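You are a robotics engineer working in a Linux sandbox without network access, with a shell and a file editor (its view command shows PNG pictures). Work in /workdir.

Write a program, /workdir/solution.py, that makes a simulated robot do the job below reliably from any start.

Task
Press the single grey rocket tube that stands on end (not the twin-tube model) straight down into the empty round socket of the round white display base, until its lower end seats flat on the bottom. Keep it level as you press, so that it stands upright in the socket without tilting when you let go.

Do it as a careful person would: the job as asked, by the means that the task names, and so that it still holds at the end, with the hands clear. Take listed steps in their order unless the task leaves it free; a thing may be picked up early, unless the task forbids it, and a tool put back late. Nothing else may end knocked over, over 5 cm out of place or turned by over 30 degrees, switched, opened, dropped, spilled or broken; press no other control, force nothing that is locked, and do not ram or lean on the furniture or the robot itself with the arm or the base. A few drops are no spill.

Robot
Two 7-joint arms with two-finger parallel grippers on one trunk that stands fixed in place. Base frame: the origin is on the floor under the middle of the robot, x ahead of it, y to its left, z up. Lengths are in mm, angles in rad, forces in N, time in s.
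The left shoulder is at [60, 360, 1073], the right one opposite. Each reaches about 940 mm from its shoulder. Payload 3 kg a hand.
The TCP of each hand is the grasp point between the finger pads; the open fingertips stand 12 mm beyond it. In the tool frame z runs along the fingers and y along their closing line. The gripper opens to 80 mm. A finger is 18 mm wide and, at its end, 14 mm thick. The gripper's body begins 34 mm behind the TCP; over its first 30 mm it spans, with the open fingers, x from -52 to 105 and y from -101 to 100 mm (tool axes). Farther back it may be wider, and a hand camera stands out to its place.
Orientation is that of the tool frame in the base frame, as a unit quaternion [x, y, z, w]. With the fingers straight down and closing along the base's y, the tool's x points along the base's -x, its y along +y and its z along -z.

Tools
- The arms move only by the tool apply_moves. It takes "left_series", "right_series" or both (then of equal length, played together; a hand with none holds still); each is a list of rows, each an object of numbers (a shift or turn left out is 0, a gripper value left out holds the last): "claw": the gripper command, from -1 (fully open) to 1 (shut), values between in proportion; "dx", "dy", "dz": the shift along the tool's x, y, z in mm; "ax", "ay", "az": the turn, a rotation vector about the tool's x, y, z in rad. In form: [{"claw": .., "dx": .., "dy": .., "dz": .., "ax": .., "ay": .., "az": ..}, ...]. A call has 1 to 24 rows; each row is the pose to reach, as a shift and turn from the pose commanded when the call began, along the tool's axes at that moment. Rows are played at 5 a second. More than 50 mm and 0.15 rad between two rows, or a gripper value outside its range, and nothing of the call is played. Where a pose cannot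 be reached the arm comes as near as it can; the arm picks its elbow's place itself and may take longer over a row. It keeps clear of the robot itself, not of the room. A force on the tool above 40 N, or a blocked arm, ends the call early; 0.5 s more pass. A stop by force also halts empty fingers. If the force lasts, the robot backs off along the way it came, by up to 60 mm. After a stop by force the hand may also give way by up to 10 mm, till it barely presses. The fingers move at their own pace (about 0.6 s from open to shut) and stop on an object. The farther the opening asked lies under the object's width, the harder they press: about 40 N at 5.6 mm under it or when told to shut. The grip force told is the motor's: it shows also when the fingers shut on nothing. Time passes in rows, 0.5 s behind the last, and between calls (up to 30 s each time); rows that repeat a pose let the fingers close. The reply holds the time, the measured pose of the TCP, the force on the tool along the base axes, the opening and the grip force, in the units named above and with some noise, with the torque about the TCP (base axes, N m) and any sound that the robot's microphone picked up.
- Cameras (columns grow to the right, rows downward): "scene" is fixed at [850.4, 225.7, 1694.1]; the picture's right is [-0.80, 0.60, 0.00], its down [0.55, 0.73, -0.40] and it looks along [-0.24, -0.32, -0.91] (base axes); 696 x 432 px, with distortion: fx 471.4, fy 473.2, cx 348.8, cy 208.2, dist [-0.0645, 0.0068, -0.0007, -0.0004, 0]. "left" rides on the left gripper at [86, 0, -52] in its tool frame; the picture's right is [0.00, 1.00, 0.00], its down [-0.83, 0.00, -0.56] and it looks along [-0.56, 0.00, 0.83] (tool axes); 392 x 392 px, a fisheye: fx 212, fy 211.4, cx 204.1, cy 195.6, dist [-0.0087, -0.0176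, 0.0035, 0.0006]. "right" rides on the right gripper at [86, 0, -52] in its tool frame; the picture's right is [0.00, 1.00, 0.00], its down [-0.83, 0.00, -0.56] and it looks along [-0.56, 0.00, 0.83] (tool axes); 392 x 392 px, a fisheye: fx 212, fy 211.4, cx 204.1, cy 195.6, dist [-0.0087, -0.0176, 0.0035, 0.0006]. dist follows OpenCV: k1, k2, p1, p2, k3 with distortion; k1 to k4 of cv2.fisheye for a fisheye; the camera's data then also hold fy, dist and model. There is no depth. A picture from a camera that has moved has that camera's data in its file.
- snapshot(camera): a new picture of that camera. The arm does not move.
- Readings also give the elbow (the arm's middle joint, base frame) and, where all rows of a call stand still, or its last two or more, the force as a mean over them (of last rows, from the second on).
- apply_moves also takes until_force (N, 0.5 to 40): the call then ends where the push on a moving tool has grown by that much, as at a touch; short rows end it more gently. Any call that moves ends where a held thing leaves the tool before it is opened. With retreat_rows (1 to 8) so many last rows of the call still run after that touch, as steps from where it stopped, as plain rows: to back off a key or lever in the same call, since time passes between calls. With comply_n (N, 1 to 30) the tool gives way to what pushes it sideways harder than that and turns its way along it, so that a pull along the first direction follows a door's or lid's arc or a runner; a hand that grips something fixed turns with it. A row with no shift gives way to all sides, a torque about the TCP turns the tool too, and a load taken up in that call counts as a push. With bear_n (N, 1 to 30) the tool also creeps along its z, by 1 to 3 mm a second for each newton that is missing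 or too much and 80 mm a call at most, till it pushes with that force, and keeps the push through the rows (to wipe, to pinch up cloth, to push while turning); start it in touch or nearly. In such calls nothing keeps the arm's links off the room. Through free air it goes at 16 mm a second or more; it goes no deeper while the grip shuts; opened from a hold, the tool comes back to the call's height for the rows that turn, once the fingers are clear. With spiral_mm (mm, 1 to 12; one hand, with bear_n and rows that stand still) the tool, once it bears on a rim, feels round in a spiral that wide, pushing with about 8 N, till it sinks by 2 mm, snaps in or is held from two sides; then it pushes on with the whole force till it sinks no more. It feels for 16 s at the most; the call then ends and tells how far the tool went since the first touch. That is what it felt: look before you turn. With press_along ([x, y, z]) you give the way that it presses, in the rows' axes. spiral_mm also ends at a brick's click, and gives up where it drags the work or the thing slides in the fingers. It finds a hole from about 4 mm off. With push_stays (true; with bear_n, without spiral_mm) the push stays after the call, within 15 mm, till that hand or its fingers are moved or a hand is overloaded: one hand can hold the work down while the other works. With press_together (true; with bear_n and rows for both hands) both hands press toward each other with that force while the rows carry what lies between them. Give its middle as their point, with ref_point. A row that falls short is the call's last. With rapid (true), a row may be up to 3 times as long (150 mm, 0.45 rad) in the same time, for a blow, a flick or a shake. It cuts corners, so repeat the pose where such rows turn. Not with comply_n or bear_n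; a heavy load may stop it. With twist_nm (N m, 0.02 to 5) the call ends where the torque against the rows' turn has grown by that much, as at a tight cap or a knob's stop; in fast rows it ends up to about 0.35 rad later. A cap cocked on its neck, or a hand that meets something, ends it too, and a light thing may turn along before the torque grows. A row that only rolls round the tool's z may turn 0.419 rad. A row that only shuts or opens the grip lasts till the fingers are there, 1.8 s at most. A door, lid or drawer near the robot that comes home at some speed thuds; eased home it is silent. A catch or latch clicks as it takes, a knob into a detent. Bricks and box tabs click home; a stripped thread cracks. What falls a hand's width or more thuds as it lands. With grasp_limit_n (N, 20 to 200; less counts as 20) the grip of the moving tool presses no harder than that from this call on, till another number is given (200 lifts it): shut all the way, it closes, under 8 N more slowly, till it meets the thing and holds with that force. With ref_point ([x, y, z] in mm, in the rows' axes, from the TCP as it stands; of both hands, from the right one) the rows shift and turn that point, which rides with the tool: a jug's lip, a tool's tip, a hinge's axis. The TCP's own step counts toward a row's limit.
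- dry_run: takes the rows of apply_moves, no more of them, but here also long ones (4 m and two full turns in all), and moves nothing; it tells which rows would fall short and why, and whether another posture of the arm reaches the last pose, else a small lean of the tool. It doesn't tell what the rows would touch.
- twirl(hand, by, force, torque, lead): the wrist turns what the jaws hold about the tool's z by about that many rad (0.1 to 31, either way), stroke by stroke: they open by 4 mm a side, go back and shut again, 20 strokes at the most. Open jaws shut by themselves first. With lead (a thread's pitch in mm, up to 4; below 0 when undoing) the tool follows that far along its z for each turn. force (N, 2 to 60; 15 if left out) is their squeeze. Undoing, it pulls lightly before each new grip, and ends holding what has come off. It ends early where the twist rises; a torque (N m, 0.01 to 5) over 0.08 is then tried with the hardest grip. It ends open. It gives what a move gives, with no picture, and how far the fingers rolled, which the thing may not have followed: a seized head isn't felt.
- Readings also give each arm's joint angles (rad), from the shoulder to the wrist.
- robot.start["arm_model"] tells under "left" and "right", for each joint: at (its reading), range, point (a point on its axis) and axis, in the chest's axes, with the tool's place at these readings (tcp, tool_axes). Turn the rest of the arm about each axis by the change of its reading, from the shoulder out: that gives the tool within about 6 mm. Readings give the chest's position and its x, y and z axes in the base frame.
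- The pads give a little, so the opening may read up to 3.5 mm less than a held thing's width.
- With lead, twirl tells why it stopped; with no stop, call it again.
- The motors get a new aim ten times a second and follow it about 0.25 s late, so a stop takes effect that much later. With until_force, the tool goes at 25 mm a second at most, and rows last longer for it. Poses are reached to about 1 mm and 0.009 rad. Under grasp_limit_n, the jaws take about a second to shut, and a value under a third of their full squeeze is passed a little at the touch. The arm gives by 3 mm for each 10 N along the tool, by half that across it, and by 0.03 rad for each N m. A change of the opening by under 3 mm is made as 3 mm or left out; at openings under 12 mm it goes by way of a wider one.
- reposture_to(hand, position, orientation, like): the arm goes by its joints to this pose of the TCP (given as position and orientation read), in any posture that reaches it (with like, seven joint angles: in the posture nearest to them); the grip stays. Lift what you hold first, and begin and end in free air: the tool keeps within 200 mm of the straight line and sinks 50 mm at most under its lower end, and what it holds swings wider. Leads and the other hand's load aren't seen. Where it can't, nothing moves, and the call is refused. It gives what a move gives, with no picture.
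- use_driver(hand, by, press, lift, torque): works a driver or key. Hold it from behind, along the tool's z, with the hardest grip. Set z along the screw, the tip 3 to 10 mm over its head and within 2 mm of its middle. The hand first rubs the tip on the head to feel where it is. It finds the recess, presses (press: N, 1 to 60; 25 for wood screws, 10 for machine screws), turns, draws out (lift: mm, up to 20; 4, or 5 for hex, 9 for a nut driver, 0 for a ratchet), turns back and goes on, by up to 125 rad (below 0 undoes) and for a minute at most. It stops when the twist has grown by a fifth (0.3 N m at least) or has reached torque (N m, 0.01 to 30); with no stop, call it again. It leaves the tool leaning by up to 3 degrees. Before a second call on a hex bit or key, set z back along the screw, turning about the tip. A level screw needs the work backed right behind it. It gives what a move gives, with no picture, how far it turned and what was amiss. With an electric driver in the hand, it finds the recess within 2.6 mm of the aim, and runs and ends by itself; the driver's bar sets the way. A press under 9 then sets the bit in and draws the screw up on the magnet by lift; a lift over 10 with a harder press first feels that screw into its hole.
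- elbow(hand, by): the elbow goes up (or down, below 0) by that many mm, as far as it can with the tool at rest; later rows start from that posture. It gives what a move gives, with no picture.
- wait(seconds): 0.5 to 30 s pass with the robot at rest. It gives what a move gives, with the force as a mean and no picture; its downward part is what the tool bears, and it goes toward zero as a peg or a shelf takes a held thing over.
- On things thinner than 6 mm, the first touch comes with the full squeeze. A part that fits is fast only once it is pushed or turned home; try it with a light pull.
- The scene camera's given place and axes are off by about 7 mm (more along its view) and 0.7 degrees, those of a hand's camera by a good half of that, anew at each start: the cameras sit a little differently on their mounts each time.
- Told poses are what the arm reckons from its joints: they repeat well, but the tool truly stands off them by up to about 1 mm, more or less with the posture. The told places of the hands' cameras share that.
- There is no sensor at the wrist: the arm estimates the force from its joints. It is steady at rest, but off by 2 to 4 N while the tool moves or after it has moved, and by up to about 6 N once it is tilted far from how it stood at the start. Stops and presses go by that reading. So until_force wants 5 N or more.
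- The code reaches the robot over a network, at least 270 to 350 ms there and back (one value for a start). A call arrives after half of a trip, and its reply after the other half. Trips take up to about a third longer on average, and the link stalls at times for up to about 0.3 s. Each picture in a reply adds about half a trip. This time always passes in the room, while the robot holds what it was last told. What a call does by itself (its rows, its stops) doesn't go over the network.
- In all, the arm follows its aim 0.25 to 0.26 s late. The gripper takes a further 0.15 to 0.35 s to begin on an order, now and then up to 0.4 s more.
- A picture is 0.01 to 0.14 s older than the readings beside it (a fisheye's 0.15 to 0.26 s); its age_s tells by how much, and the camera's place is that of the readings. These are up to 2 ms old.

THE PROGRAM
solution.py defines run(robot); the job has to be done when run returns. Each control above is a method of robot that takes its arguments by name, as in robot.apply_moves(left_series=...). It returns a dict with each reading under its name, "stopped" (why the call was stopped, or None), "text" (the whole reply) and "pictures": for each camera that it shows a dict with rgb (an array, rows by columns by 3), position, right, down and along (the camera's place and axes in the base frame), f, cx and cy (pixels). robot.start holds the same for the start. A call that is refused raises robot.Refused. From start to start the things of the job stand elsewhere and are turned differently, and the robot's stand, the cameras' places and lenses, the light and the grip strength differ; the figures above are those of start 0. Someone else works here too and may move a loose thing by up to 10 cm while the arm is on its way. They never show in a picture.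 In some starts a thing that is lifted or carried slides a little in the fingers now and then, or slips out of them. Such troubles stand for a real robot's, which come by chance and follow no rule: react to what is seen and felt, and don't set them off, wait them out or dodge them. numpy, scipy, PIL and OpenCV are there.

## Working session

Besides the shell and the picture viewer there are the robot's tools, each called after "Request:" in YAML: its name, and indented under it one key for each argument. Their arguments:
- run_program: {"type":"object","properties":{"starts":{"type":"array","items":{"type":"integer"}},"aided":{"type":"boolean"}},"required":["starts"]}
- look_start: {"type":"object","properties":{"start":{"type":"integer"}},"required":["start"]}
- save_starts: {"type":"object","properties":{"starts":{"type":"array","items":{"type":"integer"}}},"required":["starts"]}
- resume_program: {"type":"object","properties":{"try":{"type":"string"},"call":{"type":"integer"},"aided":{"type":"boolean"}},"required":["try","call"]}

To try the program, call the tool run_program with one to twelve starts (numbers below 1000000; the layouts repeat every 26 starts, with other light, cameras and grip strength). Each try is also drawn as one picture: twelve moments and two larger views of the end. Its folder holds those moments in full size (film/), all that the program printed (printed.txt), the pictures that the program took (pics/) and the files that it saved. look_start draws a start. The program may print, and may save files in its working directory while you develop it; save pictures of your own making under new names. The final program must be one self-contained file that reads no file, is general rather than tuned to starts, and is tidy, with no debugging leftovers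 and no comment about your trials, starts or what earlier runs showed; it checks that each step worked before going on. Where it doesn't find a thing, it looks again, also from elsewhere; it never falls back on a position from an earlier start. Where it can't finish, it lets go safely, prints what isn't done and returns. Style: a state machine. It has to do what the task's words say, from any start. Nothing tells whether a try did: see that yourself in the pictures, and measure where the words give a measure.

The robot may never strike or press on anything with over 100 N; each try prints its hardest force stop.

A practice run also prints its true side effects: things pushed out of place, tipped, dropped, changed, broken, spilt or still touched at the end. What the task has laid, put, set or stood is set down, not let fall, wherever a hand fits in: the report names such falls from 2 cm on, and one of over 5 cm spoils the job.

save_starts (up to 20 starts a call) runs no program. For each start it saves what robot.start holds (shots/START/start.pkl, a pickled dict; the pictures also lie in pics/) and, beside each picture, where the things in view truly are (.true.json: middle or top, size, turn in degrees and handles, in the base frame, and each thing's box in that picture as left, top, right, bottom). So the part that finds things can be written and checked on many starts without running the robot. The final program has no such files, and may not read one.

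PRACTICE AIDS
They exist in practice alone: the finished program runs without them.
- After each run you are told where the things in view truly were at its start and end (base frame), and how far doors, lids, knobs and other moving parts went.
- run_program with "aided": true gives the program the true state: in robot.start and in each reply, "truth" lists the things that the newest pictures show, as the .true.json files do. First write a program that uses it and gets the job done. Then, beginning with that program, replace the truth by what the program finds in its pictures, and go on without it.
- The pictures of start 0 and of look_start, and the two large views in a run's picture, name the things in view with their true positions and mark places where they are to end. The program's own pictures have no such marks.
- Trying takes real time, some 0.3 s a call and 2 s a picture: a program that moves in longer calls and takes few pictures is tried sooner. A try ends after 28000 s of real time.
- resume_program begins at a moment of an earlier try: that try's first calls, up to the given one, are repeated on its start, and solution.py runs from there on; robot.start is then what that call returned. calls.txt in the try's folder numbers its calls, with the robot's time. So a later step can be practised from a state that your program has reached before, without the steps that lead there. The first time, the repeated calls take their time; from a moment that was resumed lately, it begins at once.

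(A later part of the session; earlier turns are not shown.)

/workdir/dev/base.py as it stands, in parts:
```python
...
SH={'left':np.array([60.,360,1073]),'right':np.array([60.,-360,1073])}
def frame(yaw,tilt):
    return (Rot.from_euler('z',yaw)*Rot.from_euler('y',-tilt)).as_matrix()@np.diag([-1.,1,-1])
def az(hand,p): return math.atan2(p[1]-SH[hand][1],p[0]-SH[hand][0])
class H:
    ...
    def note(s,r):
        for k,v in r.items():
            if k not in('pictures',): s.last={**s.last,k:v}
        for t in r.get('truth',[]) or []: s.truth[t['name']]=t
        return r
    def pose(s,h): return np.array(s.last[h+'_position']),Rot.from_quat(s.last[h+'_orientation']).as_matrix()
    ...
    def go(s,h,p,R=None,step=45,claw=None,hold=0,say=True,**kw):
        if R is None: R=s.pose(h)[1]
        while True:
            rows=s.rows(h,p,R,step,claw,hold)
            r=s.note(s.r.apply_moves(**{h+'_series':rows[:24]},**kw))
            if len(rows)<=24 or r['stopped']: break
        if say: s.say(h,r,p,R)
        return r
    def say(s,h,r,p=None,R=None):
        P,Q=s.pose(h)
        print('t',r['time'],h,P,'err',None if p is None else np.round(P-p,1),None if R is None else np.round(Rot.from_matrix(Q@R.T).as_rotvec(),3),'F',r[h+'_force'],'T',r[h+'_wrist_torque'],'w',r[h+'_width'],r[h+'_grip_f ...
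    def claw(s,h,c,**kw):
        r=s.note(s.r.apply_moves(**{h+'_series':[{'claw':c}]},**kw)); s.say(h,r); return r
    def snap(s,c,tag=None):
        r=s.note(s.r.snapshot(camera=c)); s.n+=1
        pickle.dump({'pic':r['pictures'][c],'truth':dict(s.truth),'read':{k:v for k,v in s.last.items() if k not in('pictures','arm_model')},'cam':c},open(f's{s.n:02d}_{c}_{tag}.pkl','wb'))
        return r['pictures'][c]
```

View /workdir/runs/003_start4/film.png

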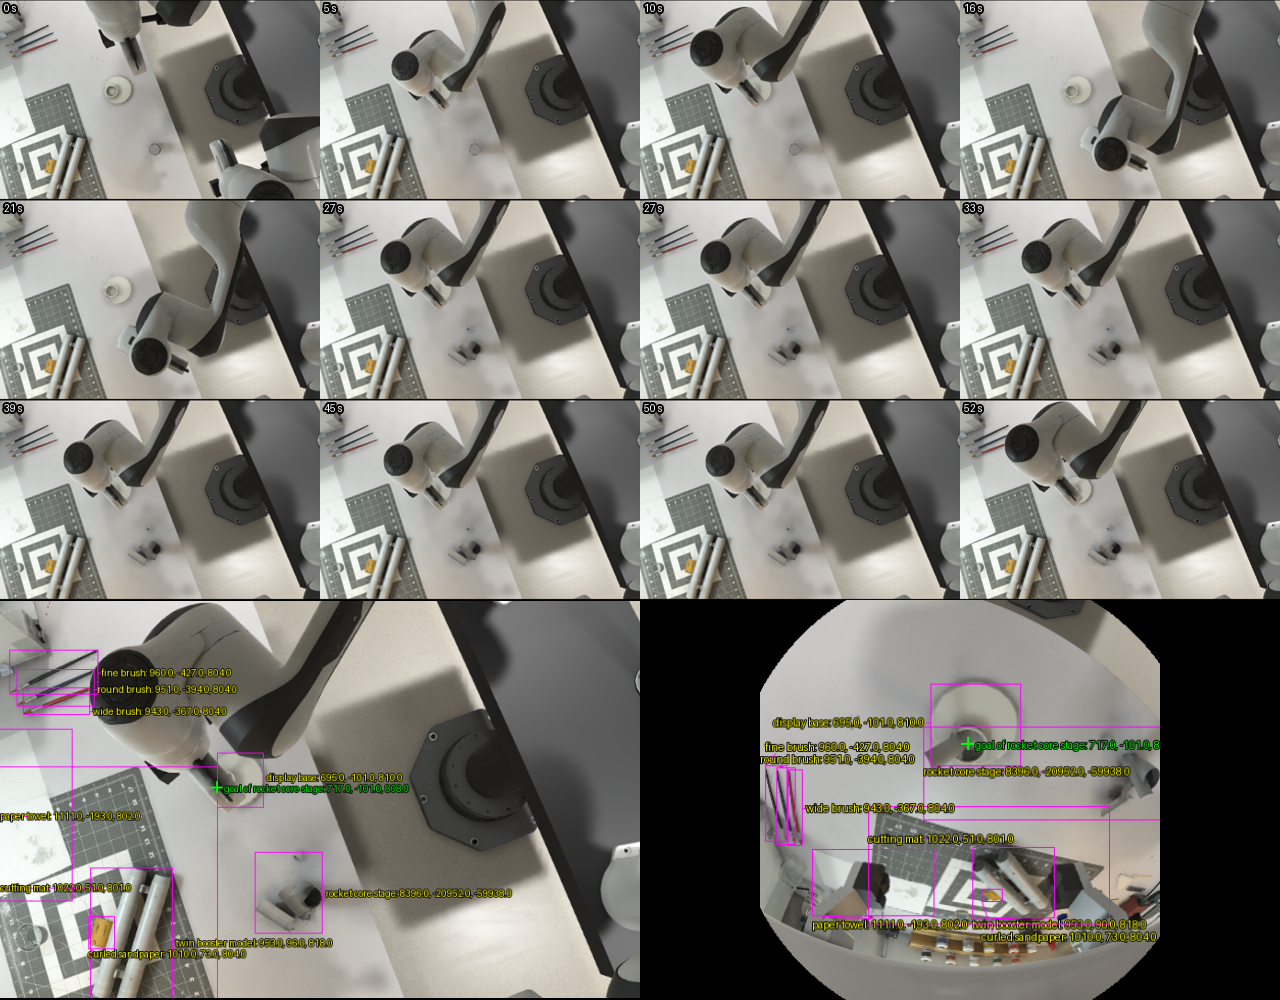

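```bash
cd /workdir; cat > mont.py <<'E'
import sys,cv2,numpy as np,pickle
out,cols,sc=sys.argv[1],int(sys.argv[2]),float(sys.argv[3])
ims=[]
for f in sys.argv[4:]:
    im=cv2.imread(f) if f.endswith('png') else pickle.load(open(f,'rb'))['pic']['rgb'][:,:,::-1].copy()
    if im.shape[1]>500: im=cv2.copyMakeBorder(cv2.resize(im,(392,243)),0,149,0,0,0)
    im=cv2.resize(im,None,fx=sc,fy=sc,interpolation=cv2.INTER_CUBIC)
    cv2.putText(im,f.split('/')[-1][:-4],(3,14),0,0.45,(0,0,255),1); ims.append(im)
while len(ims)%cols: ims.append(ims[0]*0)
cv2.imwrite(out,np.vstack([np.hstack(ims[i:i+cols]) for i in range(0,len(ims),cols)]))
E
python3 mont.py pics/m.png 3 1.4 runs/003_start4/s0[1-6]*.pkl
```

```text
(no output)
```

View /workdir/pics/m.png

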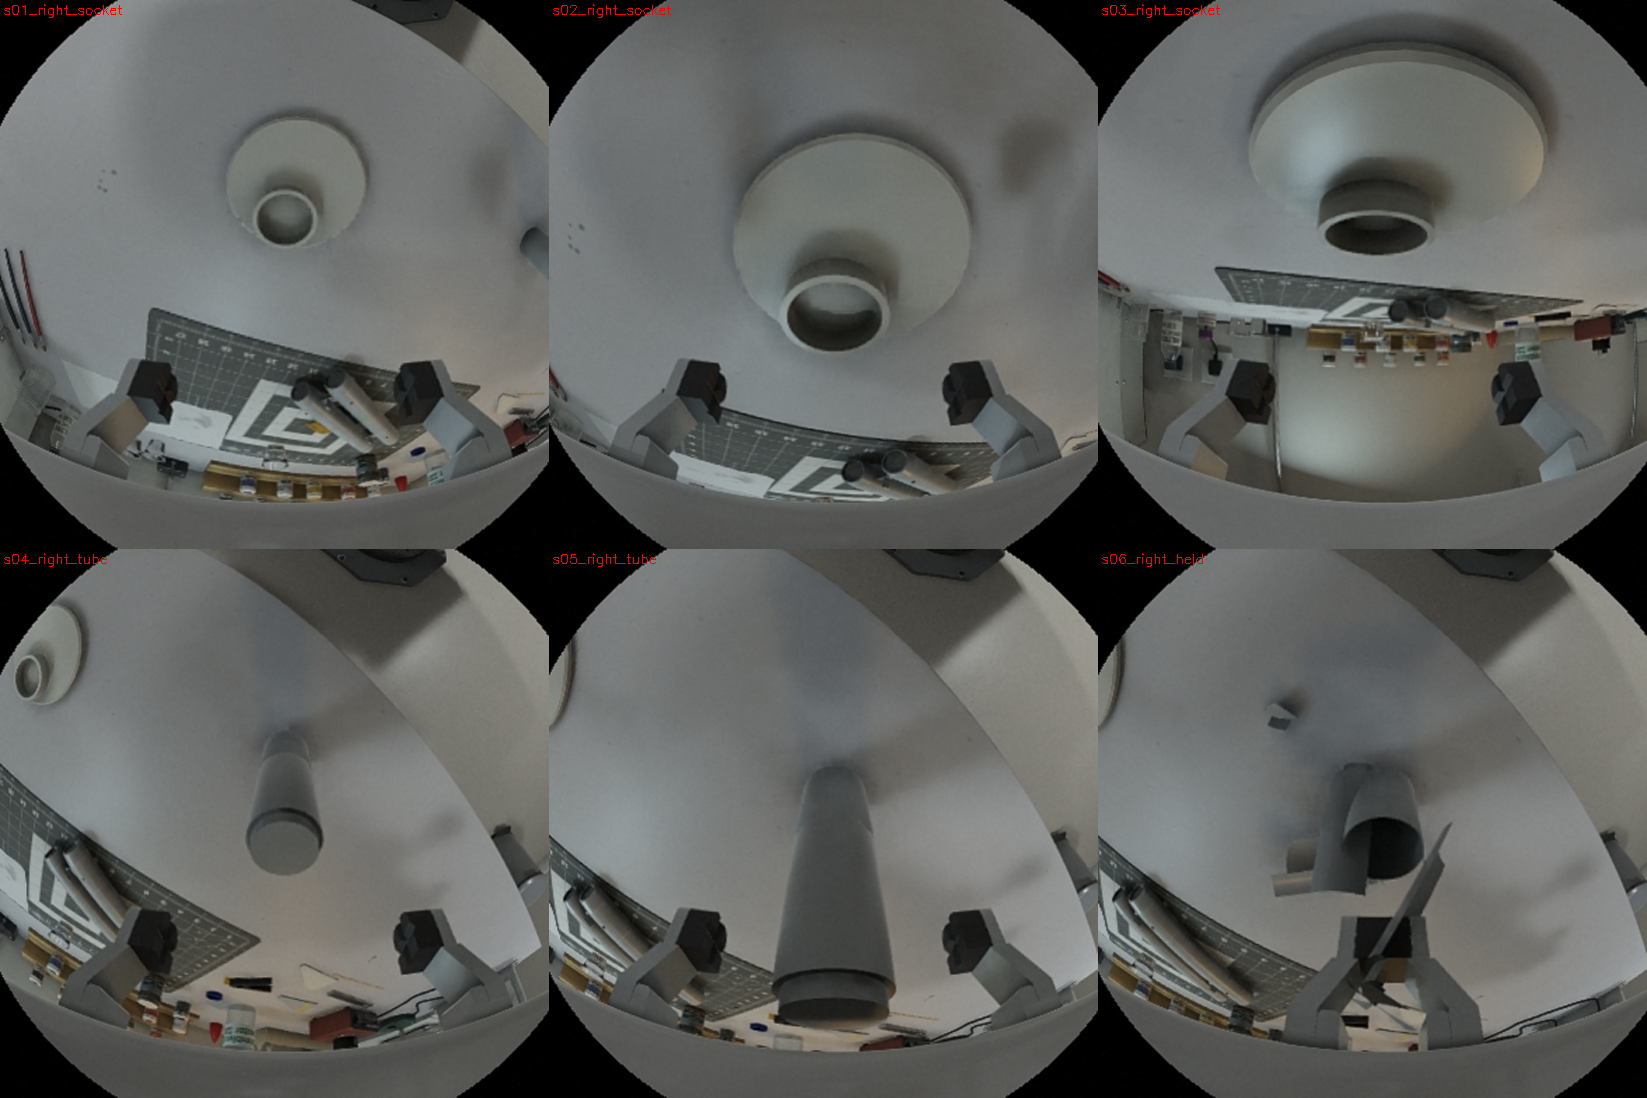

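```bash
cd /workdir/dev; sed -i "s/,'pics',list(r.get('pictures',{})))/,[l for l in r['text'].split('\\\\n') if not l.startswith(('left','right','time','chest'))])/" base.py; grep -n "def say" -A3 base.py | cut -c1-400; cat > e2.py <<'E'
def run(robot):
    h=H(robot)
    h.claw('right',-0.1)
    r=h.claw('right',1,grasp_limit_n=20)
    r=h.note(robot.wait(seconds=1)); h.say('right',r)
    h.snap('right','held')
    for f in range(21,31):
        r=h.claw('right',1,grasp_limit_n=f)
        if r['right_width']<20: break
E
cat base.py e2.py > ../solution.py
```

```text
34:    def say(s,h,r,p=None,R=None):
35-        P,Q=s.pose(h)
36-        print('t',r['time'],h,P,'err',None if p is None else np.round(P-p,1),None if R is None else np.round(Rot.from_matrix(Q@R.T).as_rotvec(),3),'F',r[h+'_force'],'T',r[h+'_wrist_torque'],'w',r[h+'_width'],r[h+'_grip_force'],'stop',r['stopped'],[l for l in r['text'].split('\n') if not l.startswith(('left','right','time','chest'))])
37-    def claw(s,h,c,**kw):
```

Request:
resume_program:
  try: "003_start4"
  call: 13
  aided: true

```text
start 4: the program ran to its end; ended at 33 s after 14 calls; force stops 0; side effects: core stage is still touched; picture: runs/004_start4/film.png
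truly, at the start (base frame, mm): rocket core stage middle [639.0, 143.0, 862.0], turned 33.0 degrees; display base socket top [717.0, -100.0, 808.0], turned -90.0 degrees; display base middle [695.0, -100.0, 810.0], turned -90.0 degrees
truly, at the end (base frame, mm): rocket core stage middle [639.0, 143.0, 863.0], turned 32.0 degrees; display base socket top [717.0, -100.0, 808.0], turned -90.0 degrees; display base middle [695.0, -100.0, 810.0], turned -90.0 degrees; twin booster model middle [953.0, 96.0, 818.0], turned -126.0 degrees; curled sandpaper middle [1010.0, 73.0, 804.0], its own corners [[1010.0, 102.0, 802.0], [984.0, 62.0, 802.0], [1011.0, 44.0, 802.0], [1037.0, 85.0, 802.0]], 100% lying open; unpainted model wing middle [900.0, 425.0, 802.0], turned -95.0 degrees; cutting mat middle [1022.0, 51.0, 801.0], turned -90.0 degrees; black clamp handle middle [975.0, 355.0, 807.0], turned to -0.0 degrees (shut 0.0, open 40.0); spring clamp middle [987.0, 367.0, 807.0], turned -52.0 degrees
truly, parts that move: black clamp handle turns from 0 (shut) to 40 (open) degrees: -0 at the start, -0 to -0 on the way, -0 at the end
t 18.1 right [639.  143.2 904.3] err None None F [0.9, -1.5, -1.4] T [0.13, 0.0, 0.1] w 43.9 0.0 stop None []
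t 19.8 right [639.  143.2 904.3] err None None F [0.9, -1.5, -1.3] T [0.12, 0.0, 0.1] w 35.5 18.4 stop None []
t 21.6 right [639.  143.2 904.3] err None None F [0.9, -1.4, -1.3] T [0.12, 0.0, 0.11] w 35.5 18.6 stop None []
t 23.1 right [639.  143.2 904.3] err None None F [1.0, -1.5, -1.4] T [0.12, 0.0, 0.11] w 35.5 19.2 stop None []
t 24.6 right [639.  143.1 904.3] err None None F [1.0, -1.4, -1.3] T [0.12, 0.0, 0.1] w 35.5 23.4 stop None []
t 25.7 right [639.  143.1 904.3] err None None F [0.9, -1.5, -1.3] T [0.12, 0.01, 0.11] w 35.5 22.4 stop None []
t 26.7 right [639.  143.1 904.3] err None None F [0.9, -1.4, -1.2] T [0.12, 0.0, 0.11] w 35.5 23.1 stop None []
t 27.8 right [639.  143.1 904.3] err None None F [0.9, -1.5, -1.3] T [0.12, 0.0, 0.1] w 35.5 22.7 stop None []
t 28.8 right [639.  143.1 904.3] err None None F [0.9, -1.4, -1.4] T [0.12, 0.0, 0.1] w 35.5 22.5 stop None []
t 29.8 right [639.  143.1 904.3] err None None F [0.9, -1.5, -1.3] T [0.13, 0.0, 0.1] w 35.5 22.9 stop None []
t 30.9 right [639.  143.1 904.3] err None None F [0.9, -1.4, -1.3] T [0.13, -0.01, 0.1] w 35.5 22.7 stop None []
t 31.9 right [639.  143.1 904.3] err None None F [0.9, -1.4, -1.3] T [0.12, -0.01, 0.1] w 35.5 22.8 stop None []
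t 32.9 right [639.  143.1 904.3] err None None F [0.9, -1.5, -1.2] T [0.14, 0.0, 0.11] w 35.5 22.5 stop None []
```

```bash
cd /workdir/dev; cat > reach.py <<'E'
import pickle,json,numpy as np,math
from scipy.optimize import least_squares
from base import *
d=pickle.load(open('../shots/0/start.pkl','rb'))
def fk(m,q):
    R=np.eye(3);t=np.zeros(3)
    for a,p,dq in zip(m['axis'],m['point'],np.array(q)-m['at']):
        a=np.array(a);p=np.array(p);Ri=Rot.from_rotvec(a/np.linalg.norm(a)*dq).as_matrix()
        t=t+R@(p-Ri@p);R=R@Ri
    return R@m['tcp']+t+[0,0,1073],R@np.array(m['tool_axes']).T
def wrist(hand,p,R):
    w=p-207*R[:,2]
    u=w-SH[hand]; u=u-R[:,2]*(u@R[:,2]); 
    return np.linalg.norm(w-88*u/np.linalg.norm(u)-SH[hand])
if __name__=='__main__':
  m=d['arm_model']['right']; P=np.array(m['point'])
  print(np.linalg.norm(P[3]-P[0]),np.linalg.norm(P[4]-P[3]))
  for s in range(26):
    t={x['name']:x for x in json.load(open(f'../shots/{s}/pics/000_scene.true.json'))['things']}
    T=np.array(t['rocket core stage']['centre']);S=np.array(t['display base socket']['top'])
    o=f'{s:2d} {T[:2]} {S[:2]}'
    for hand in('left','right'):
        o+='  '+hand[0]
        for tilt in(0,15,30,45,60):
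            o+=' %3d/%3d'%tuple(wrist(hand,np.array([p[0],p[1],915]),frame(az(hand,p),math.radians(tilt))) for p in(T,S))
    print(o)
E
python3 reach.py
```

```text
326.6264686151446 392.717672125918
 0 [847. 154.] [ 767. -150.]  l 727/785 675/733 634/692 609/667 604/661  r 853/651 801/599 760/558 735/534 728/530
 1 [780.  36.] [ 717. -150.]  l 703/745 651/693 610/652 585/627 581/622  r 735/603 683/551 642/510 617/486 612/484
 2 [568. 133.] [717. -50.]  l 470/688 418/636 377/595 355/570 357/566  r 621/640 569/588 528/547 504/523 501/519
 3 [724. 206.] [ 817. -100.]  l 595/799 543/747 502/706 478/681 476/675  r 786/714 734/662 693/621 667/596 662/591
 4 [639. 143.] [ 717. -100.]  l 532/715 480/663 439/622 416/598 416/593  r 680/620 628/568 587/527 563/503 559/500
 5 [583. -43.] [ 717. -100.]  l 574/715 522/663 481/622 457/598 456/593  r 525/620 473/568 432/527 409/503 409/500
 6 [816. 314.] [ 767. -100.]  l 671/757 619/705 578/664 553/639 549/633  r 926/667 874/615 833/574 807/549 800/545
 7 [682. 145.] [ 817. -100.]  l 572/799 519/747 478/706 455/681 454/675  r 714/714 662/662 621/621 597/596 592/591
 8 [624. 197.] [ 767. -100.]  l 501/757 448/705 408/664 385/639 386/633  r 706/667 654/615 613/574 588/549 584/545
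 9 [737.  65.] [ 767. -100.]  l 652/757 600/705 559/664 535/639 531/633  r 713/667 661/615 620/574 595/549 590/545
10 [827. 233.] [ 767. -100.]  l 691/757 639/705 598/664 573/639 569/633  r 882/667 831/615 790/574 764/549 757/545
11 [809.   1.] [ 817. -150.]  l 744/826 692/774 651/733 626/708 621/701  r 745/699 693/647 652/606 627/581 622/577
12 [867.  27.] [ 767. -150.]  l 786/785 734/733 693/692 668/667 662/661  r 808/651 756/599 715/558 690/534 684/530
13 [634. 187.] [767. -50.]  l 513/730 461/678 420/637 397/613 398/608  r 706/685 654/633 613/592 588/568 584/564
14 [662.  47.] [ 717. -150.]  l 592/745 540/693 499/652 475/627 473/622  r 640/603 588/551 547/510 523/486 520/484
15 [689. -87.] [ 817. -150.]  l 685/826 633/774 592/733 567/708 563/701  r 599/699 547/647 506/606 482/581 480/577
16 [748.  46.] [767. -50.]  l 670/730 617/678 577/637 552/613 548/608  r 712/685 660/633 619/592 594/568 590/564
17 [749. 157.] [ 767. -100.]  l 632/757 580/705 539/664 515/639 511/633  r 774/667 723/615 682/574 656/549 651/545
18 [668. 160.] [ 817. -100.]  l 554/799 501/747 460/706 437/681 436/675  r 713/714 661/662 620/621 596/596 591/591
19 [739.  38.] [767. -50.]  l 665/730 613/678 572/637 547/613 544/608  r 700/685 648/633 607/592 583/568 578/564
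20 [ 655. -103.] [ 767. -150.]  l 667/785 615/733 574/692 550/667 546/661  r 562/651 509/599 468/558 445/534 444/530
21 [628. 262.] [ 717. -150.]  l 490/745 438/693 397/652 375/627 376/622  r 755/603 704/551 663/510 638/486 632/484
22 [689. 274.] [ 717. -100.]  l 549/715 496/663 455/622 432/598 431/593  r 806/620 754/568 713/527 688/503 682/500
23 [691.  10.] [ 717. -150.]  l 635/745 583/693 542/652 518/627 515/622  r 645/603 593/551 552/510 528/486 524/484
24 [740. -21.] [ 817. -150.]  l 693/826 641/774 600/733 575/708 571/701  r 673/699 621/647 580/606 556/581 552/577
25 [635. 143.] [ 767. -150.]  l 528/785 476/733 435/692 412/667 412/661  r 677/651 625/599 584/558 560/534 556/530
```

```bash
cd /workdir/dev; cat >> base.py <<'E'
import builtins
_log=open('log.txt','w')
def print(*a): builtins.print(*a,file=_log,flush=True)
def wrist(hand,p,R):
    w=p-207*R[:,2]
    u=w-SH[hand]; u=u-R[:,2]*(u@R[:,2]); 
    return np.linalg.norm(w-88*u/np.linalg.norm(u)-SH[hand])
E
cat > e3.py <<'E'
def run(robot):
    h=H(robot); tilt=math.radians(45)
    tube=lambda: np.array(h.truth['rocket core stage']['centre'])
    sock=lambda: np.array(h.truth['display base socket']['top'])
    def snap(tag,c=None):
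        h.snap(c or a,tag); t=h.truth['rocket core stage']; b=h.truth['display base']
        print('   ==',tag,'tube',t['centre'],t['tilt'],t['foot_top_z'],'sock',sock(),b['yaw'])
    def at(p,back,z):
        y=az(a,p); return np.array([p[0]-back*math.cos(y),p[1]-back*math.sin(y),z]),frame(y,tilt)
    a=min(SH,key=lambda k:max(wrist(k,np.r_[p[:2],915],frame(az(k,p),tilt)) for p in(tube(),sock())))
    o='left' if a=='right' else 'right'
    h.go(o,[380,480*np.sign(SH[o][1]),1080],frame(0,0))
    for attempt in range(3):
        h.go(a,*at(tube(),100,1010)); snap('A'); snap('A','scene')
        h.go(a,*at(tube(),60,950)); snap('B')
        T=tube()
        h.go(a,*at(tube(),30,925),claw=-1); snap('C')
        if np.linalg.norm(T-tube())>5: h.go(a,h.pose(a)[0]+[0,0,80]); continue
        h.go(a,*at(T,0,903),step=15); snap('D')
        h.claw(a,1,grasp_limit_n=20); snap('held')
        h.go(a,*at(T,0,933),step=10); snap('lift')
        if h.last[a+'_width']>30:
            h.go(a,*at(sock(),60,933),step=20); snap('near'); snap('near','scene')
        if h.last[a+'_width']>30:
            h.go(a,*at(sock(),0,930),step=20); snap('over')
        if h.last[a+'_width']>30: break
        h.claw(a,-1); h.go(a,h.pose(a)[0]+[0,0,80]); snap('lost'); snap('lost','scene')
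        if h.truth['rocket core stage']['tilt']>20: return
    r=h.go(a,*at(sock(),0,903),step=2,until_force=6); snap('in')
    r=h.note(robot.wait(seconds=0.5)); h.say(a,r)
    for i in range(3):
        h.go(a,h.pose(a)[0]-[0,0,1.5],hold=2)
    snap('pressed')
    h.claw(a,-1); snap('free')
    h.go(a,*at(sock(),60,980)); snap('done')
E
cat base.py e3.py > ../solution.py
```

```text
(no output)
```

Request:
run_program:
  starts: [0,1,2,3]
  aided: true

```text
start 0: the program ran to its end; ended at 41 s after 30 calls; force stops 0; side effects: none; picture: runs/005_start0/film.png
truly, at the start (base frame, mm): rocket core stage middle [847.0, 154.0, 862.0], turned 93.0 degrees; display base socket top [767.0, -150.0, 808.0], turned -90.0 degrees; display base middle [745.0, -150.0, 810.0], turned -90.0 degrees
truly, at the end (base frame, mm): rocket core stage middle [767.0, -151.0, 870.0], turned 72.0 degrees; display base socket top [767.0, -150.0, 808.0], turned -90.0 degrees; display base middle [745.0, -150.0, 810.0], turned -90.0 degrees; twin booster model middle [1003.0, 46.0, 818.0], turned -126.0 degrees; curled sandpaper middle [1060.0, 23.0, 804.0], its own corners [[1060.0, 52.0, 802.0], [1034.0, 12.0, 802.0], [1061.0, -6.0, 802.0], [1087.0, 35.0, 802.0]], 100% lying open; cutting mat middle [1072.0, 1.0, 801.0], turned -90.0 degrees; wide brush middle [993.0, -417.0, 804.0], turned 1.0 degrees
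truly, parts that move: black clamp handle turns from 0 (shut) to 40 (open) degrees: -0 at the start, -0 to -0 on the way, -0 at the end

start 1: the program ran to its end; ended at 35 s after 30 calls; force stops 0; side effects: none; picture: runs/005_start1/film.png
truly, at the start (base frame, mm): rocket core stage middle [780.0, 36.0, 862.0], turned 57.0 degrees; display base socket top [717.0, -150.0, 808.0], turned -90.0 degrees; display base middle [695.0, -150.0, 810.0], turned -90.0 degrees; unpainted model wing middle [900.0, 375.0, 802.0], turned -95.0 degrees; stirring stick middle [865.0, 470.0, 801.0], turned -87.0 degrees; black clamp handle middle [975.0, 305.0, 807.0], turned to -0.0 degrees (shut 0.0, open 40.0); spring clamp middle [987.0, 317.0, 807.0], turned -52.0 degrees; coarse sanding stick middle [925.0, 520.0, 804.0], turned -93.0 degrees
truly, at the end (base frame, mm): rocket core stage middle [714.0, -151.0, 870.0], turned 44.0 degrees; display base socket top [754.0, -139.0, 808.0], turned -89.0 degrees; display base middle [732.0, -139.0, 810.0], turned -89.0 degrees; twin booster model middle [953.0, 46.0, 818.0], turned -126.0 degrees; wide brush middle [943.0, -417.0, 804.0], turned 1.0 degrees; cutting mat middle [1022.0, 1.0, 801.0], turned -90.0 degrees; round brush middle [951.0, -444.0, 804.0], turned 4.0 degrees; fine brush middle [960.0, -477.0, 804.0], turned 7.0 degrees
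truly, parts that move: black clamp handle turns from 0 (shut) to 40 (open) degrees: -0 at the start, -0 to -0 on the way, -0 at the end

start 2: the program ran to its end; ended at 38 s after 30 calls; force stops 0; side effects: none; picture: runs/005_start2/film.png
truly, at the start (base frame, mm): rocket core stage middle [568.0, 133.0, 862.0], turned 176.0 degrees; display base socket top [717.0, -50.0, 808.0], turned -90.0 degrees; display base middle [695.0, -50.0, 810.0], turned -90.0 degrees
truly, at the end (base frame, mm): rocket core stage middle [717.0, -51.0, 870.0], turned 158.0 degrees; display base socket top [717.0, -50.0, 808.0], turned -90.0 degrees; display base middle [695.0, -50.0, 810.0], turned -90.0 degrees; twin booster model middle [953.0, 147.0, 818.0], turned -126.0 degrees; wide brush middle [943.0, -316.0, 804.0], turned 1.0 degrees; round brush middle [951.0, -344.0, 804.0], turned 4.0 degrees; curled sandpaper middle [1010.0, 123.0, 804.0], its own corners [[1010.0, 152.0, 802.0], [984.0, 112.0, 802.0], [1011.0, 95.0, 802.0], [1037.0, 135.0, 802.0]], 100% lying open; cutting mat middle [1022.0, 101.0, 801.0], turned -90.0 degrees

start 3: the program ran to its end; ended at 41 s after 30 calls; force stops 0; side effects: none; picture: runs/005_start3/film.png
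truly, at the start (base frame, mm): rocket core stage middle [724.0, 206.0, 862.0], turned 105.0 degrees; display base socket top [817.0, -100.0, 808.0], turned -90.0 degrees; display base middle [795.0, -100.0, 810.0], turned -90.0 degrees
truly, at the end (base frame, mm): rocket core stage middle [817.0, -100.0, 870.0], turned 83.0 degrees; display base socket top [817.0, -100.0, 808.0], turned -90.0 degrees; display base middle [795.0, -100.0, 810.0], turned -90.0 degrees; twin booster model middle [1053.0, 96.0, 818.0], turned -126.0 degrees; wide brush middle [1043.0, -367.0, 804.0], turned 1.0 degrees; round brush middle [1051.0, -394.0, 804.0], turned 4.0 degrees; cutting mat middle [1122.0, 51.0, 801.0], turned -90.0 degrees
truly, parts that move: black clamp handle turns from 0 (shut) to 40 (open) degrees: -0 at the start, -0 to -0 on the way, -0 at the end
```

```bash
cd /workdir; cut -c1-200 runs/005_start0/log.txt; echo; grep == runs/005_start1/log.txt; tail -12 runs/005_start1/log.txt | grep -v == | cut -c1-200;  python3 mont.py pics/m.png 4 1 runs/005_start3/s*_{left,right}_*.pkl 2>/dev/null || python3 mont.py pics/m.png 4 1 $(ls runs/005_start3/s*.pkl | grep -v scene)
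```

```text
t 2.1 right [ 378.9 -480.2 1080. ] err [-1.1 -0.2  0. ] [ 0.004 -0.002  0.   ] F [-0.1, -1.2, -0.6] T [0.28, 0.07, 0.16] w 80.0 0.0 stop None []
t 5.0 left [ 750.2  180.  1010.6] err [-0.1  0.7  0.6] [ 0.001 -0.003  0.001] F [1.4, 0.2, -0.4] T [-0.12, -0.01, -0.2] w 80.0 0.0 stop None []
   == A tube [847.0, 154.0, 862.0] 0 [800.0, 925.0] sock [ 767. -150.  808.] -90.0
   == A tube [847.0, 154.0, 862.0] 0 [800.0, 925.0] sock [ 767. -150.  808.] -90.0
t 7.4 left [789.  168.5 950.1] err [ 0.  -0.7  0.1] [-0.005  0.004 -0.002] F [0.9, 0.3, -1.2] T [-0.27, 0.02, -0.21] w 80.0 0.1 stop None []
   == B tube [847.0, 154.0, 862.0] 0 [800.0, 925.0] sock [ 767. -150.  808.] -90.0
t 9.8 left [817.8 161.2 924.6] err [-0.2 -0.4 -0.4] [ 0.001 -0.003  0.001] F [1.2, -0.1, -2.2] T [-0.26, -0.05, -0.28] w 80.0 0.1 stop None []
   == C tube [847.0, 154.0, 862.0] 0 [800.0, 925.0] sock [ 767. -150.  808.] -90.0
t 11.8 left [846.9 154.2 902.7] err [-0.1  0.2 -0.3] [ 0.001 -0.003  0.001] F [0.1, -0.9, -1.4] T [-0.29, -0.06, -0.02] w 80.0 0.0 stop None []
   == D tube [847.0, 154.0, 862.0] 0 [800.0, 925.0] sock [ 767. -150.  808.] -90.0
t 15.3 left [846.7 154.  902.8] err None None F [0.2, -0.9, -1.5] T [-0.29, -0.05, -0.02] w 35.9 17.2 stop None []
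   == held tube [847.0, 154.0, 863.0] 0 [800.0, 925.0] sock [ 767. -150.  808.] -90.0
t 17.6 left [847.1 154.  933.1] err [0.1 0.  0.1] [ 0.001 -0.003  0.001] F [1.9, 0.0, -1.8] T [-0.27, -0.04, -0.2] w 35.9 17.0 stop None []
   == lift tube [848.0, 154.0, 893.0] 0 [830.0, 955.0] sock [ 767. -150.  808.] -90.0
t 22.1 left [ 720.1 -115.   934.1] err [ 1.8 -0.1  1.1] [0.001 0.001 0.003] F [-0.1, -1.0, -0.9] T [-0.14, 0.02, -0.15] w 35.9 16.9 stop None []
   == near tube [720.0, -115.0, 894.0] 0 [831.0, 956.0] sock [ 767. -150.  808.] -90.0
   == near tube [720.0, -116.0, 894.0] 0 [831.0, 956.0] sock [ 767. -150.  808.] -90.0
t 24.6 left [ 766.  -149.   929.3] err [-1.   1.  -0.7] [-0.001  0.001  0.001] F [0.2, 0.2, -1.5] T [-0.37, -0.07, -0.17] w 35.9 17.7 stop None []
   == over tube [766.0, -149.0, 889.0] 0 [826.0, 952.0] sock [ 767. -150.  808.] -90.0
t 28.9 left [ 766.8 -150.7  910.7] err [-0.2 -0.7  7.7] [-0.002  0.001 -0.001] F [1.2, -1.2, -1.4] T [-0.31, -0.09, -0.24] w 35.9 17.2 stop stopped in row 14 (left hand): the force on the tool changed
   == in tube [767.0, -151.0, 871.0] 0 [808.0, 933.0] sock [ 767. -150.  808.] -90.0
t 30.8 left [ 766.8 -150.7  910.7] err None None F [1.2, -1.2, -1.3] T [-0.3, -0.08, -0.23] w 35.9 17.1 stop None []
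t 32.2 left [ 766.7 -150.7  910.7] err [-0.1  0.   1.5] [ 0.    -0.002 -0.002] F [0.8, -0.9, 1.3] T [-0.25, -0.08, -0.23] w 35.9 17.1 stop None []
t 33.7 left [ 766.7 -150.8  910.7] err [ 0.  -0.1  1.5] [0. 0. 0.] F [0.7, -0.7, 2.6] T [-0.22, -0.09, -0.23] w 35.9 17.3 stop None []
t 35.1 left [ 766.7 -151.   910.6] err [ 0.  -0.2  1.4] [ 0.    -0.002  0.003] F [0.2, -0.3, 5.1] T [-0.18, -0.1, -0.22] w 35.9 17.5 stop None []
   == pressed tube [767.0, -151.0, 871.0] 0 [808.0, 933.0] sock [ 767. -150.  808.] -90.0
t 37.9 left [ 766.5 -151.1  910.6] err None None F [1.3, -1.1, -1.6] T [-0.3, -0.09, -0.24] w 80.0 0.1 stop None []
   == free tube [767.0, -151.0, 870.0] 0 [808.0, 933.0] sock [ 767. -150.  808.] -90.0
t 40.0 left [ 719.2 -114.6  974.9] err [ 0.9  0.3 -5.1] [-0.003  0.006  0.   ] F [0.7, -2.3, -3.3] T [-0.09, -0.19, -0.03] w 80.0 0.0 stop None []
   == done tube [767.0, -151.0, 870.0] 0 [808.0, 933.0] sock [ 767. -150.  808.] -90.0

   == A tube [780.0, 36.0, 862.0] 0 [800.0, 925.0] sock [ 717. -150.  808.] -90.0
   == A tube [780.0, 36.0, 862.0] 0 [800.0, 925.0] sock [ 717. -150.  808.] -90.0
   == B tube [780.0, 36.0, 862.0] 0 [800.0, 925.0] sock [ 717. -150.  808.] -90.0
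   == C tube [780.0, 36.0, 862.0] 0 [800.0, 925.0] sock [ 717. -150.  808.] -90.0
   == D tube [780.0, 36.0, 862.0] 0 [800.0, 925.0] sock [ 717. -150.  808.] -90.0
   == held tube [780.0, 36.0, 863.0] 0 [800.0, 925.0] sock [ 717. -150.  808.] -90.0
   == lift tube [779.0, 36.0, 872.0] 1 [809.0, 934.0] sock [ 717. -150.  808.] -90.0
   == near tube [659.0, -168.0, 873.0] 1 [810.0, 936.0] sock [ 717. -150.  808.] -90.0
   == near tube [659.0, -168.0, 873.0] 1 [810.0, 936.0] sock [ 717. -150.  808.] -90.0
   == over tube [715.0, -151.0, 871.0] 1 [808.0, 934.0] sock [ 752. -139.  808.] -89.0
   == in tube [718.0, -150.0, 872.0] 4 [808.0, 936.0] sock [ 754. -139.  808.] -89.0
   == pressed tube [718.0, -149.0, 872.0] 4 [808.0, 935.0] sock [ 754. -139.  808.] -89.0
   == free tube [714.0, -150.0, 871.0] 1 [808.0, 933.0] sock [ 754. -139.  808.] -89.0
   == done tube [714.0, -151.0, 870.0] 0 [808.0, 933.0] sock [ 754. -139.  808.] -89.0
t 24.3 right [ 722.1 -148.6  932.1] err [-29.9  -9.6  29.1] [ 0.003 -0.006  0.   ] F [0.6, -4.0, 4.2] T [0.11, 0.3, 0.13] w 35.0 18.0 stop stopped in row 5 (right hand): the force on the tool changed 
t 26.1 right [ 721.9 -148.7  932.1] err None None F [1.0, -3.8, 3.3] T [0.15, 0.27, 0.1] w 35.0 17.9 stop None []
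t 27.4 right [ 721.9 -148.7  932.1] err [0.  0.  1.5] [ 0.    -0.003  0.   ] F [0.4, -4.1, 6.6] T [0.11, 0.32, 0.1] w 35.0 18.1 stop None []
t 28.9 right [ 721.9 -148.7  932.1] err [0.  0.  1.5] [0. 0. 0.] F [0.2, -4.3, 8.3] T [0.1, 0.33, 0.11] w 35.0 18.0 stop None []
t 30.2 right [ 721.9 -148.6  932.1] err [0.  0.1 1.5] [ 0.001 -0.002  0.002] F [-0.3, -4.6, 11.5] T [0.08, 0.36, 0.1] w 35.0 17.5 stop None []
t 32.7 right [ 721.9 -148.6  932.1] err None None F [0.9, -3.5, 2.9] T [0.18, 0.33, 0.09] w 80.0 0.1 stop None []
t 34.4 right [ 696.6 -157.7  975.4] err [-0.2 -0.5 -4.6] [-0.002 -0.     0.002] F [-0.8, -2.2, 1.9] T [0.29, -0.03, 0.06] w 80.0 0.1 stop None []
```

View /workdir/pics/m.png

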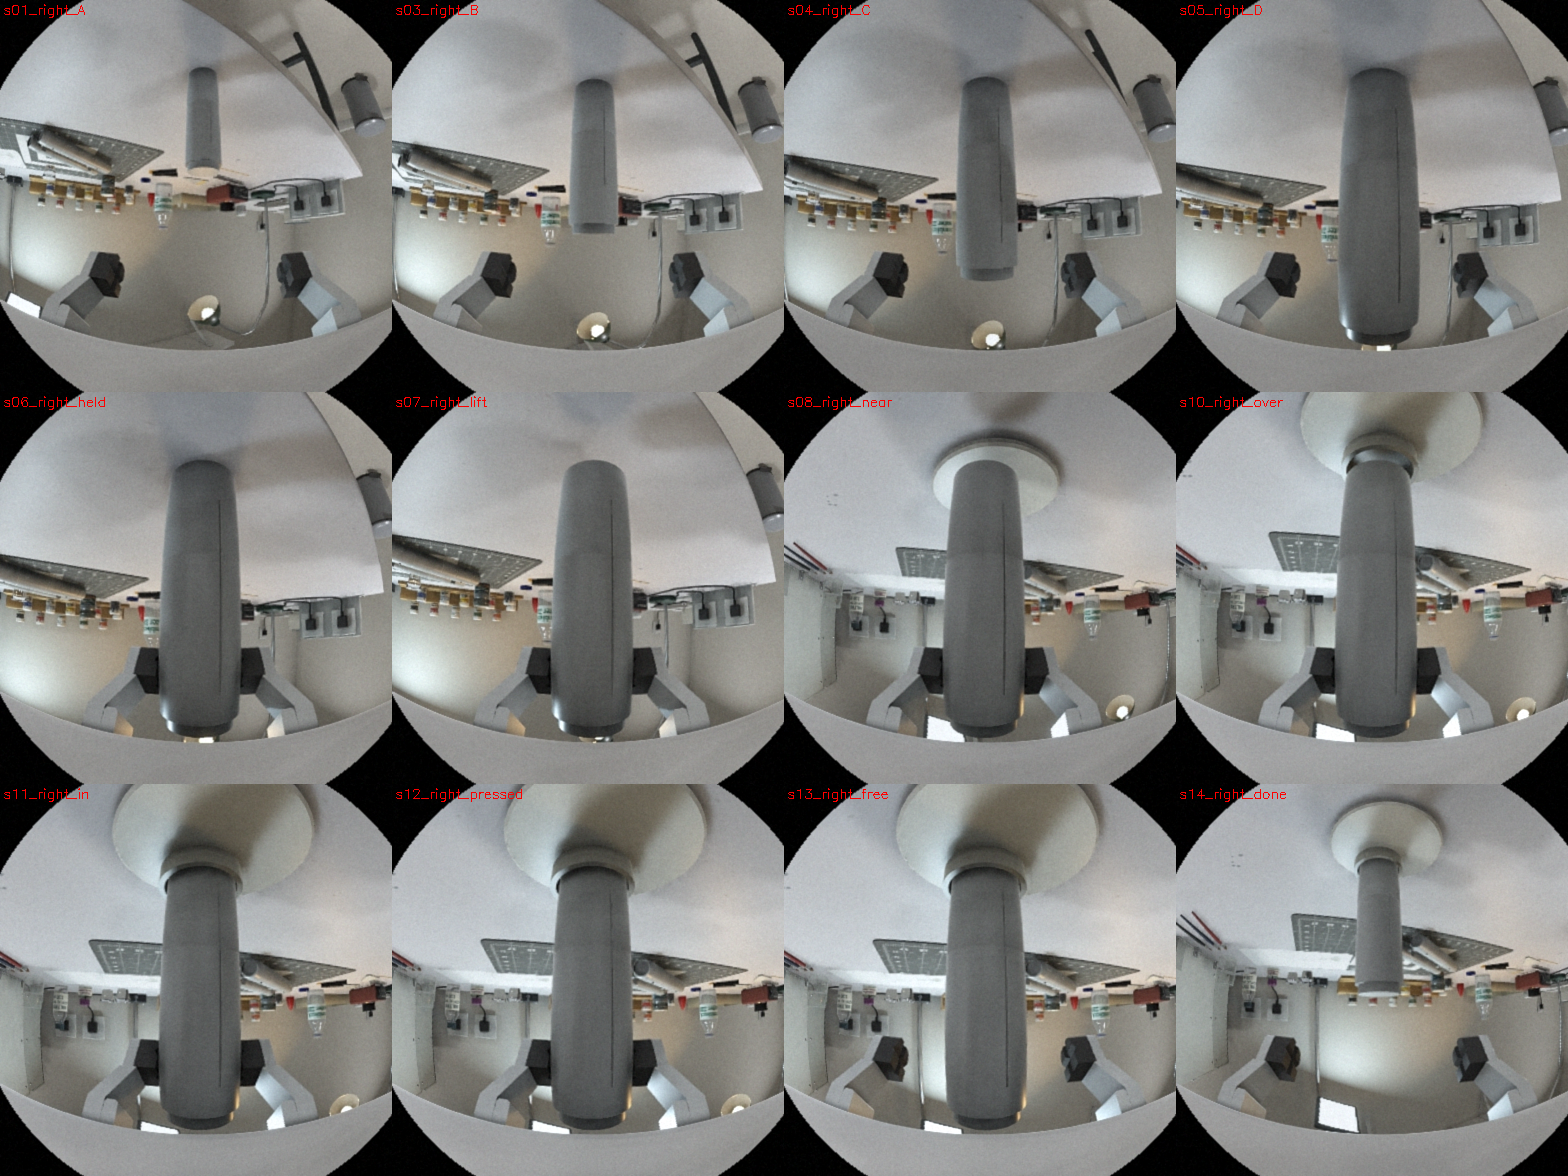

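```bash
cd /workdir/dev; cat > e4.py <<'E'
def run(robot):
    h=H(robot); tilt=math.radians(45)
    tr=lambda: h.truth['rocket core stage']
    tube=lambda: np.array(tr()['centre'])
    sock=lambda: np.array(h.truth['display base socket']['top'])
    def snap(tag,c=None):
        h.snap(c or a,tag); t=tr(); b=h.truth['display base']
        print('   ==',h.last['time'],tag,'tube',t['centre'],t['tilt'],t['foot_top_z'],'rel',np.round(tube()-h.pose(a)[0]),'w',h.last[a+'_width'],'sock',sock(),b['yaw'])
    def at(p,back,z,side=0):
        y=az(a,p); return np.array([p[0]-back*math.cos(y)-side*math.sin(y),p[1]-back*math.sin(y)+side*math.cos(y),z]),frame(y,tilt)
    a=min(SH,key=lambda k:max(wrist(k,np.r_[p[:2],915],frame(az(k,p),tilt)) for p in(tube(),sock())))
    o='left' if a=='right' else 'right'
    h.go(o,[380,480*np.sign(SH[o][1]),1080],frame(0,0))
    def fine(): return h.last[a+'_width']>30 and (tube()-h.pose(a)[0])[2]>-44 and tr()['tilt']<3
    for attempt in range(5):
        h.go(a,*at(tube(),100,1010)); snap('A')
        h.go(a,*at(tube(),50,940),claw=-1); snap('B')
        T=tube()
        h.go(a,*at(T,0,900),step=15); snap('D')
        if np.linalg.norm(T-tube())>5: h.go(a,h.pose(a)[0]+[0,0,100]); continue
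        h.claw(a,1,grasp_limit_n=20); snap('held')
        h.go(a,*at(T,0,930),step=10); snap('lift')
        if fine():
            side=70*np.sign(np.cross(sock()-SH[a],T-sock())[2])
            h.go(a,*at(sock(),20,930,side),step=20); snap('near')
        if fine():
            h.go(a,*at(sock(),0,927),step=20); snap('over')
        if fine(): break
        if h.last[a+'_width']>20:
            h.note(robot.wait(seconds=2)); snap('slid')
            if np.linalg.norm((tube()-sock())[:2])<90: h.go(a,*at(T,0,935),step=20)
            h.go(a,np.r_[h.pose(a)[0][:2],900],step=3,until_force=6); snap('down')
        h.claw(a,-1); h.go(a,h.pose(a)[0]+[0,0,100]); snap('lost'); snap('lost','scene')
        if tr()['tilt']>20: return
    else: return
    r=h.go(a,*at(sock(),0,900),step=2,until_force=6); snap('in')
    h.claw(a,-1); snap('free')
    h.go(a,*at(sock(),60,970)); snap('done')
E
cat base.py e4.py > ../solution.py
```

```text
(no output)
```

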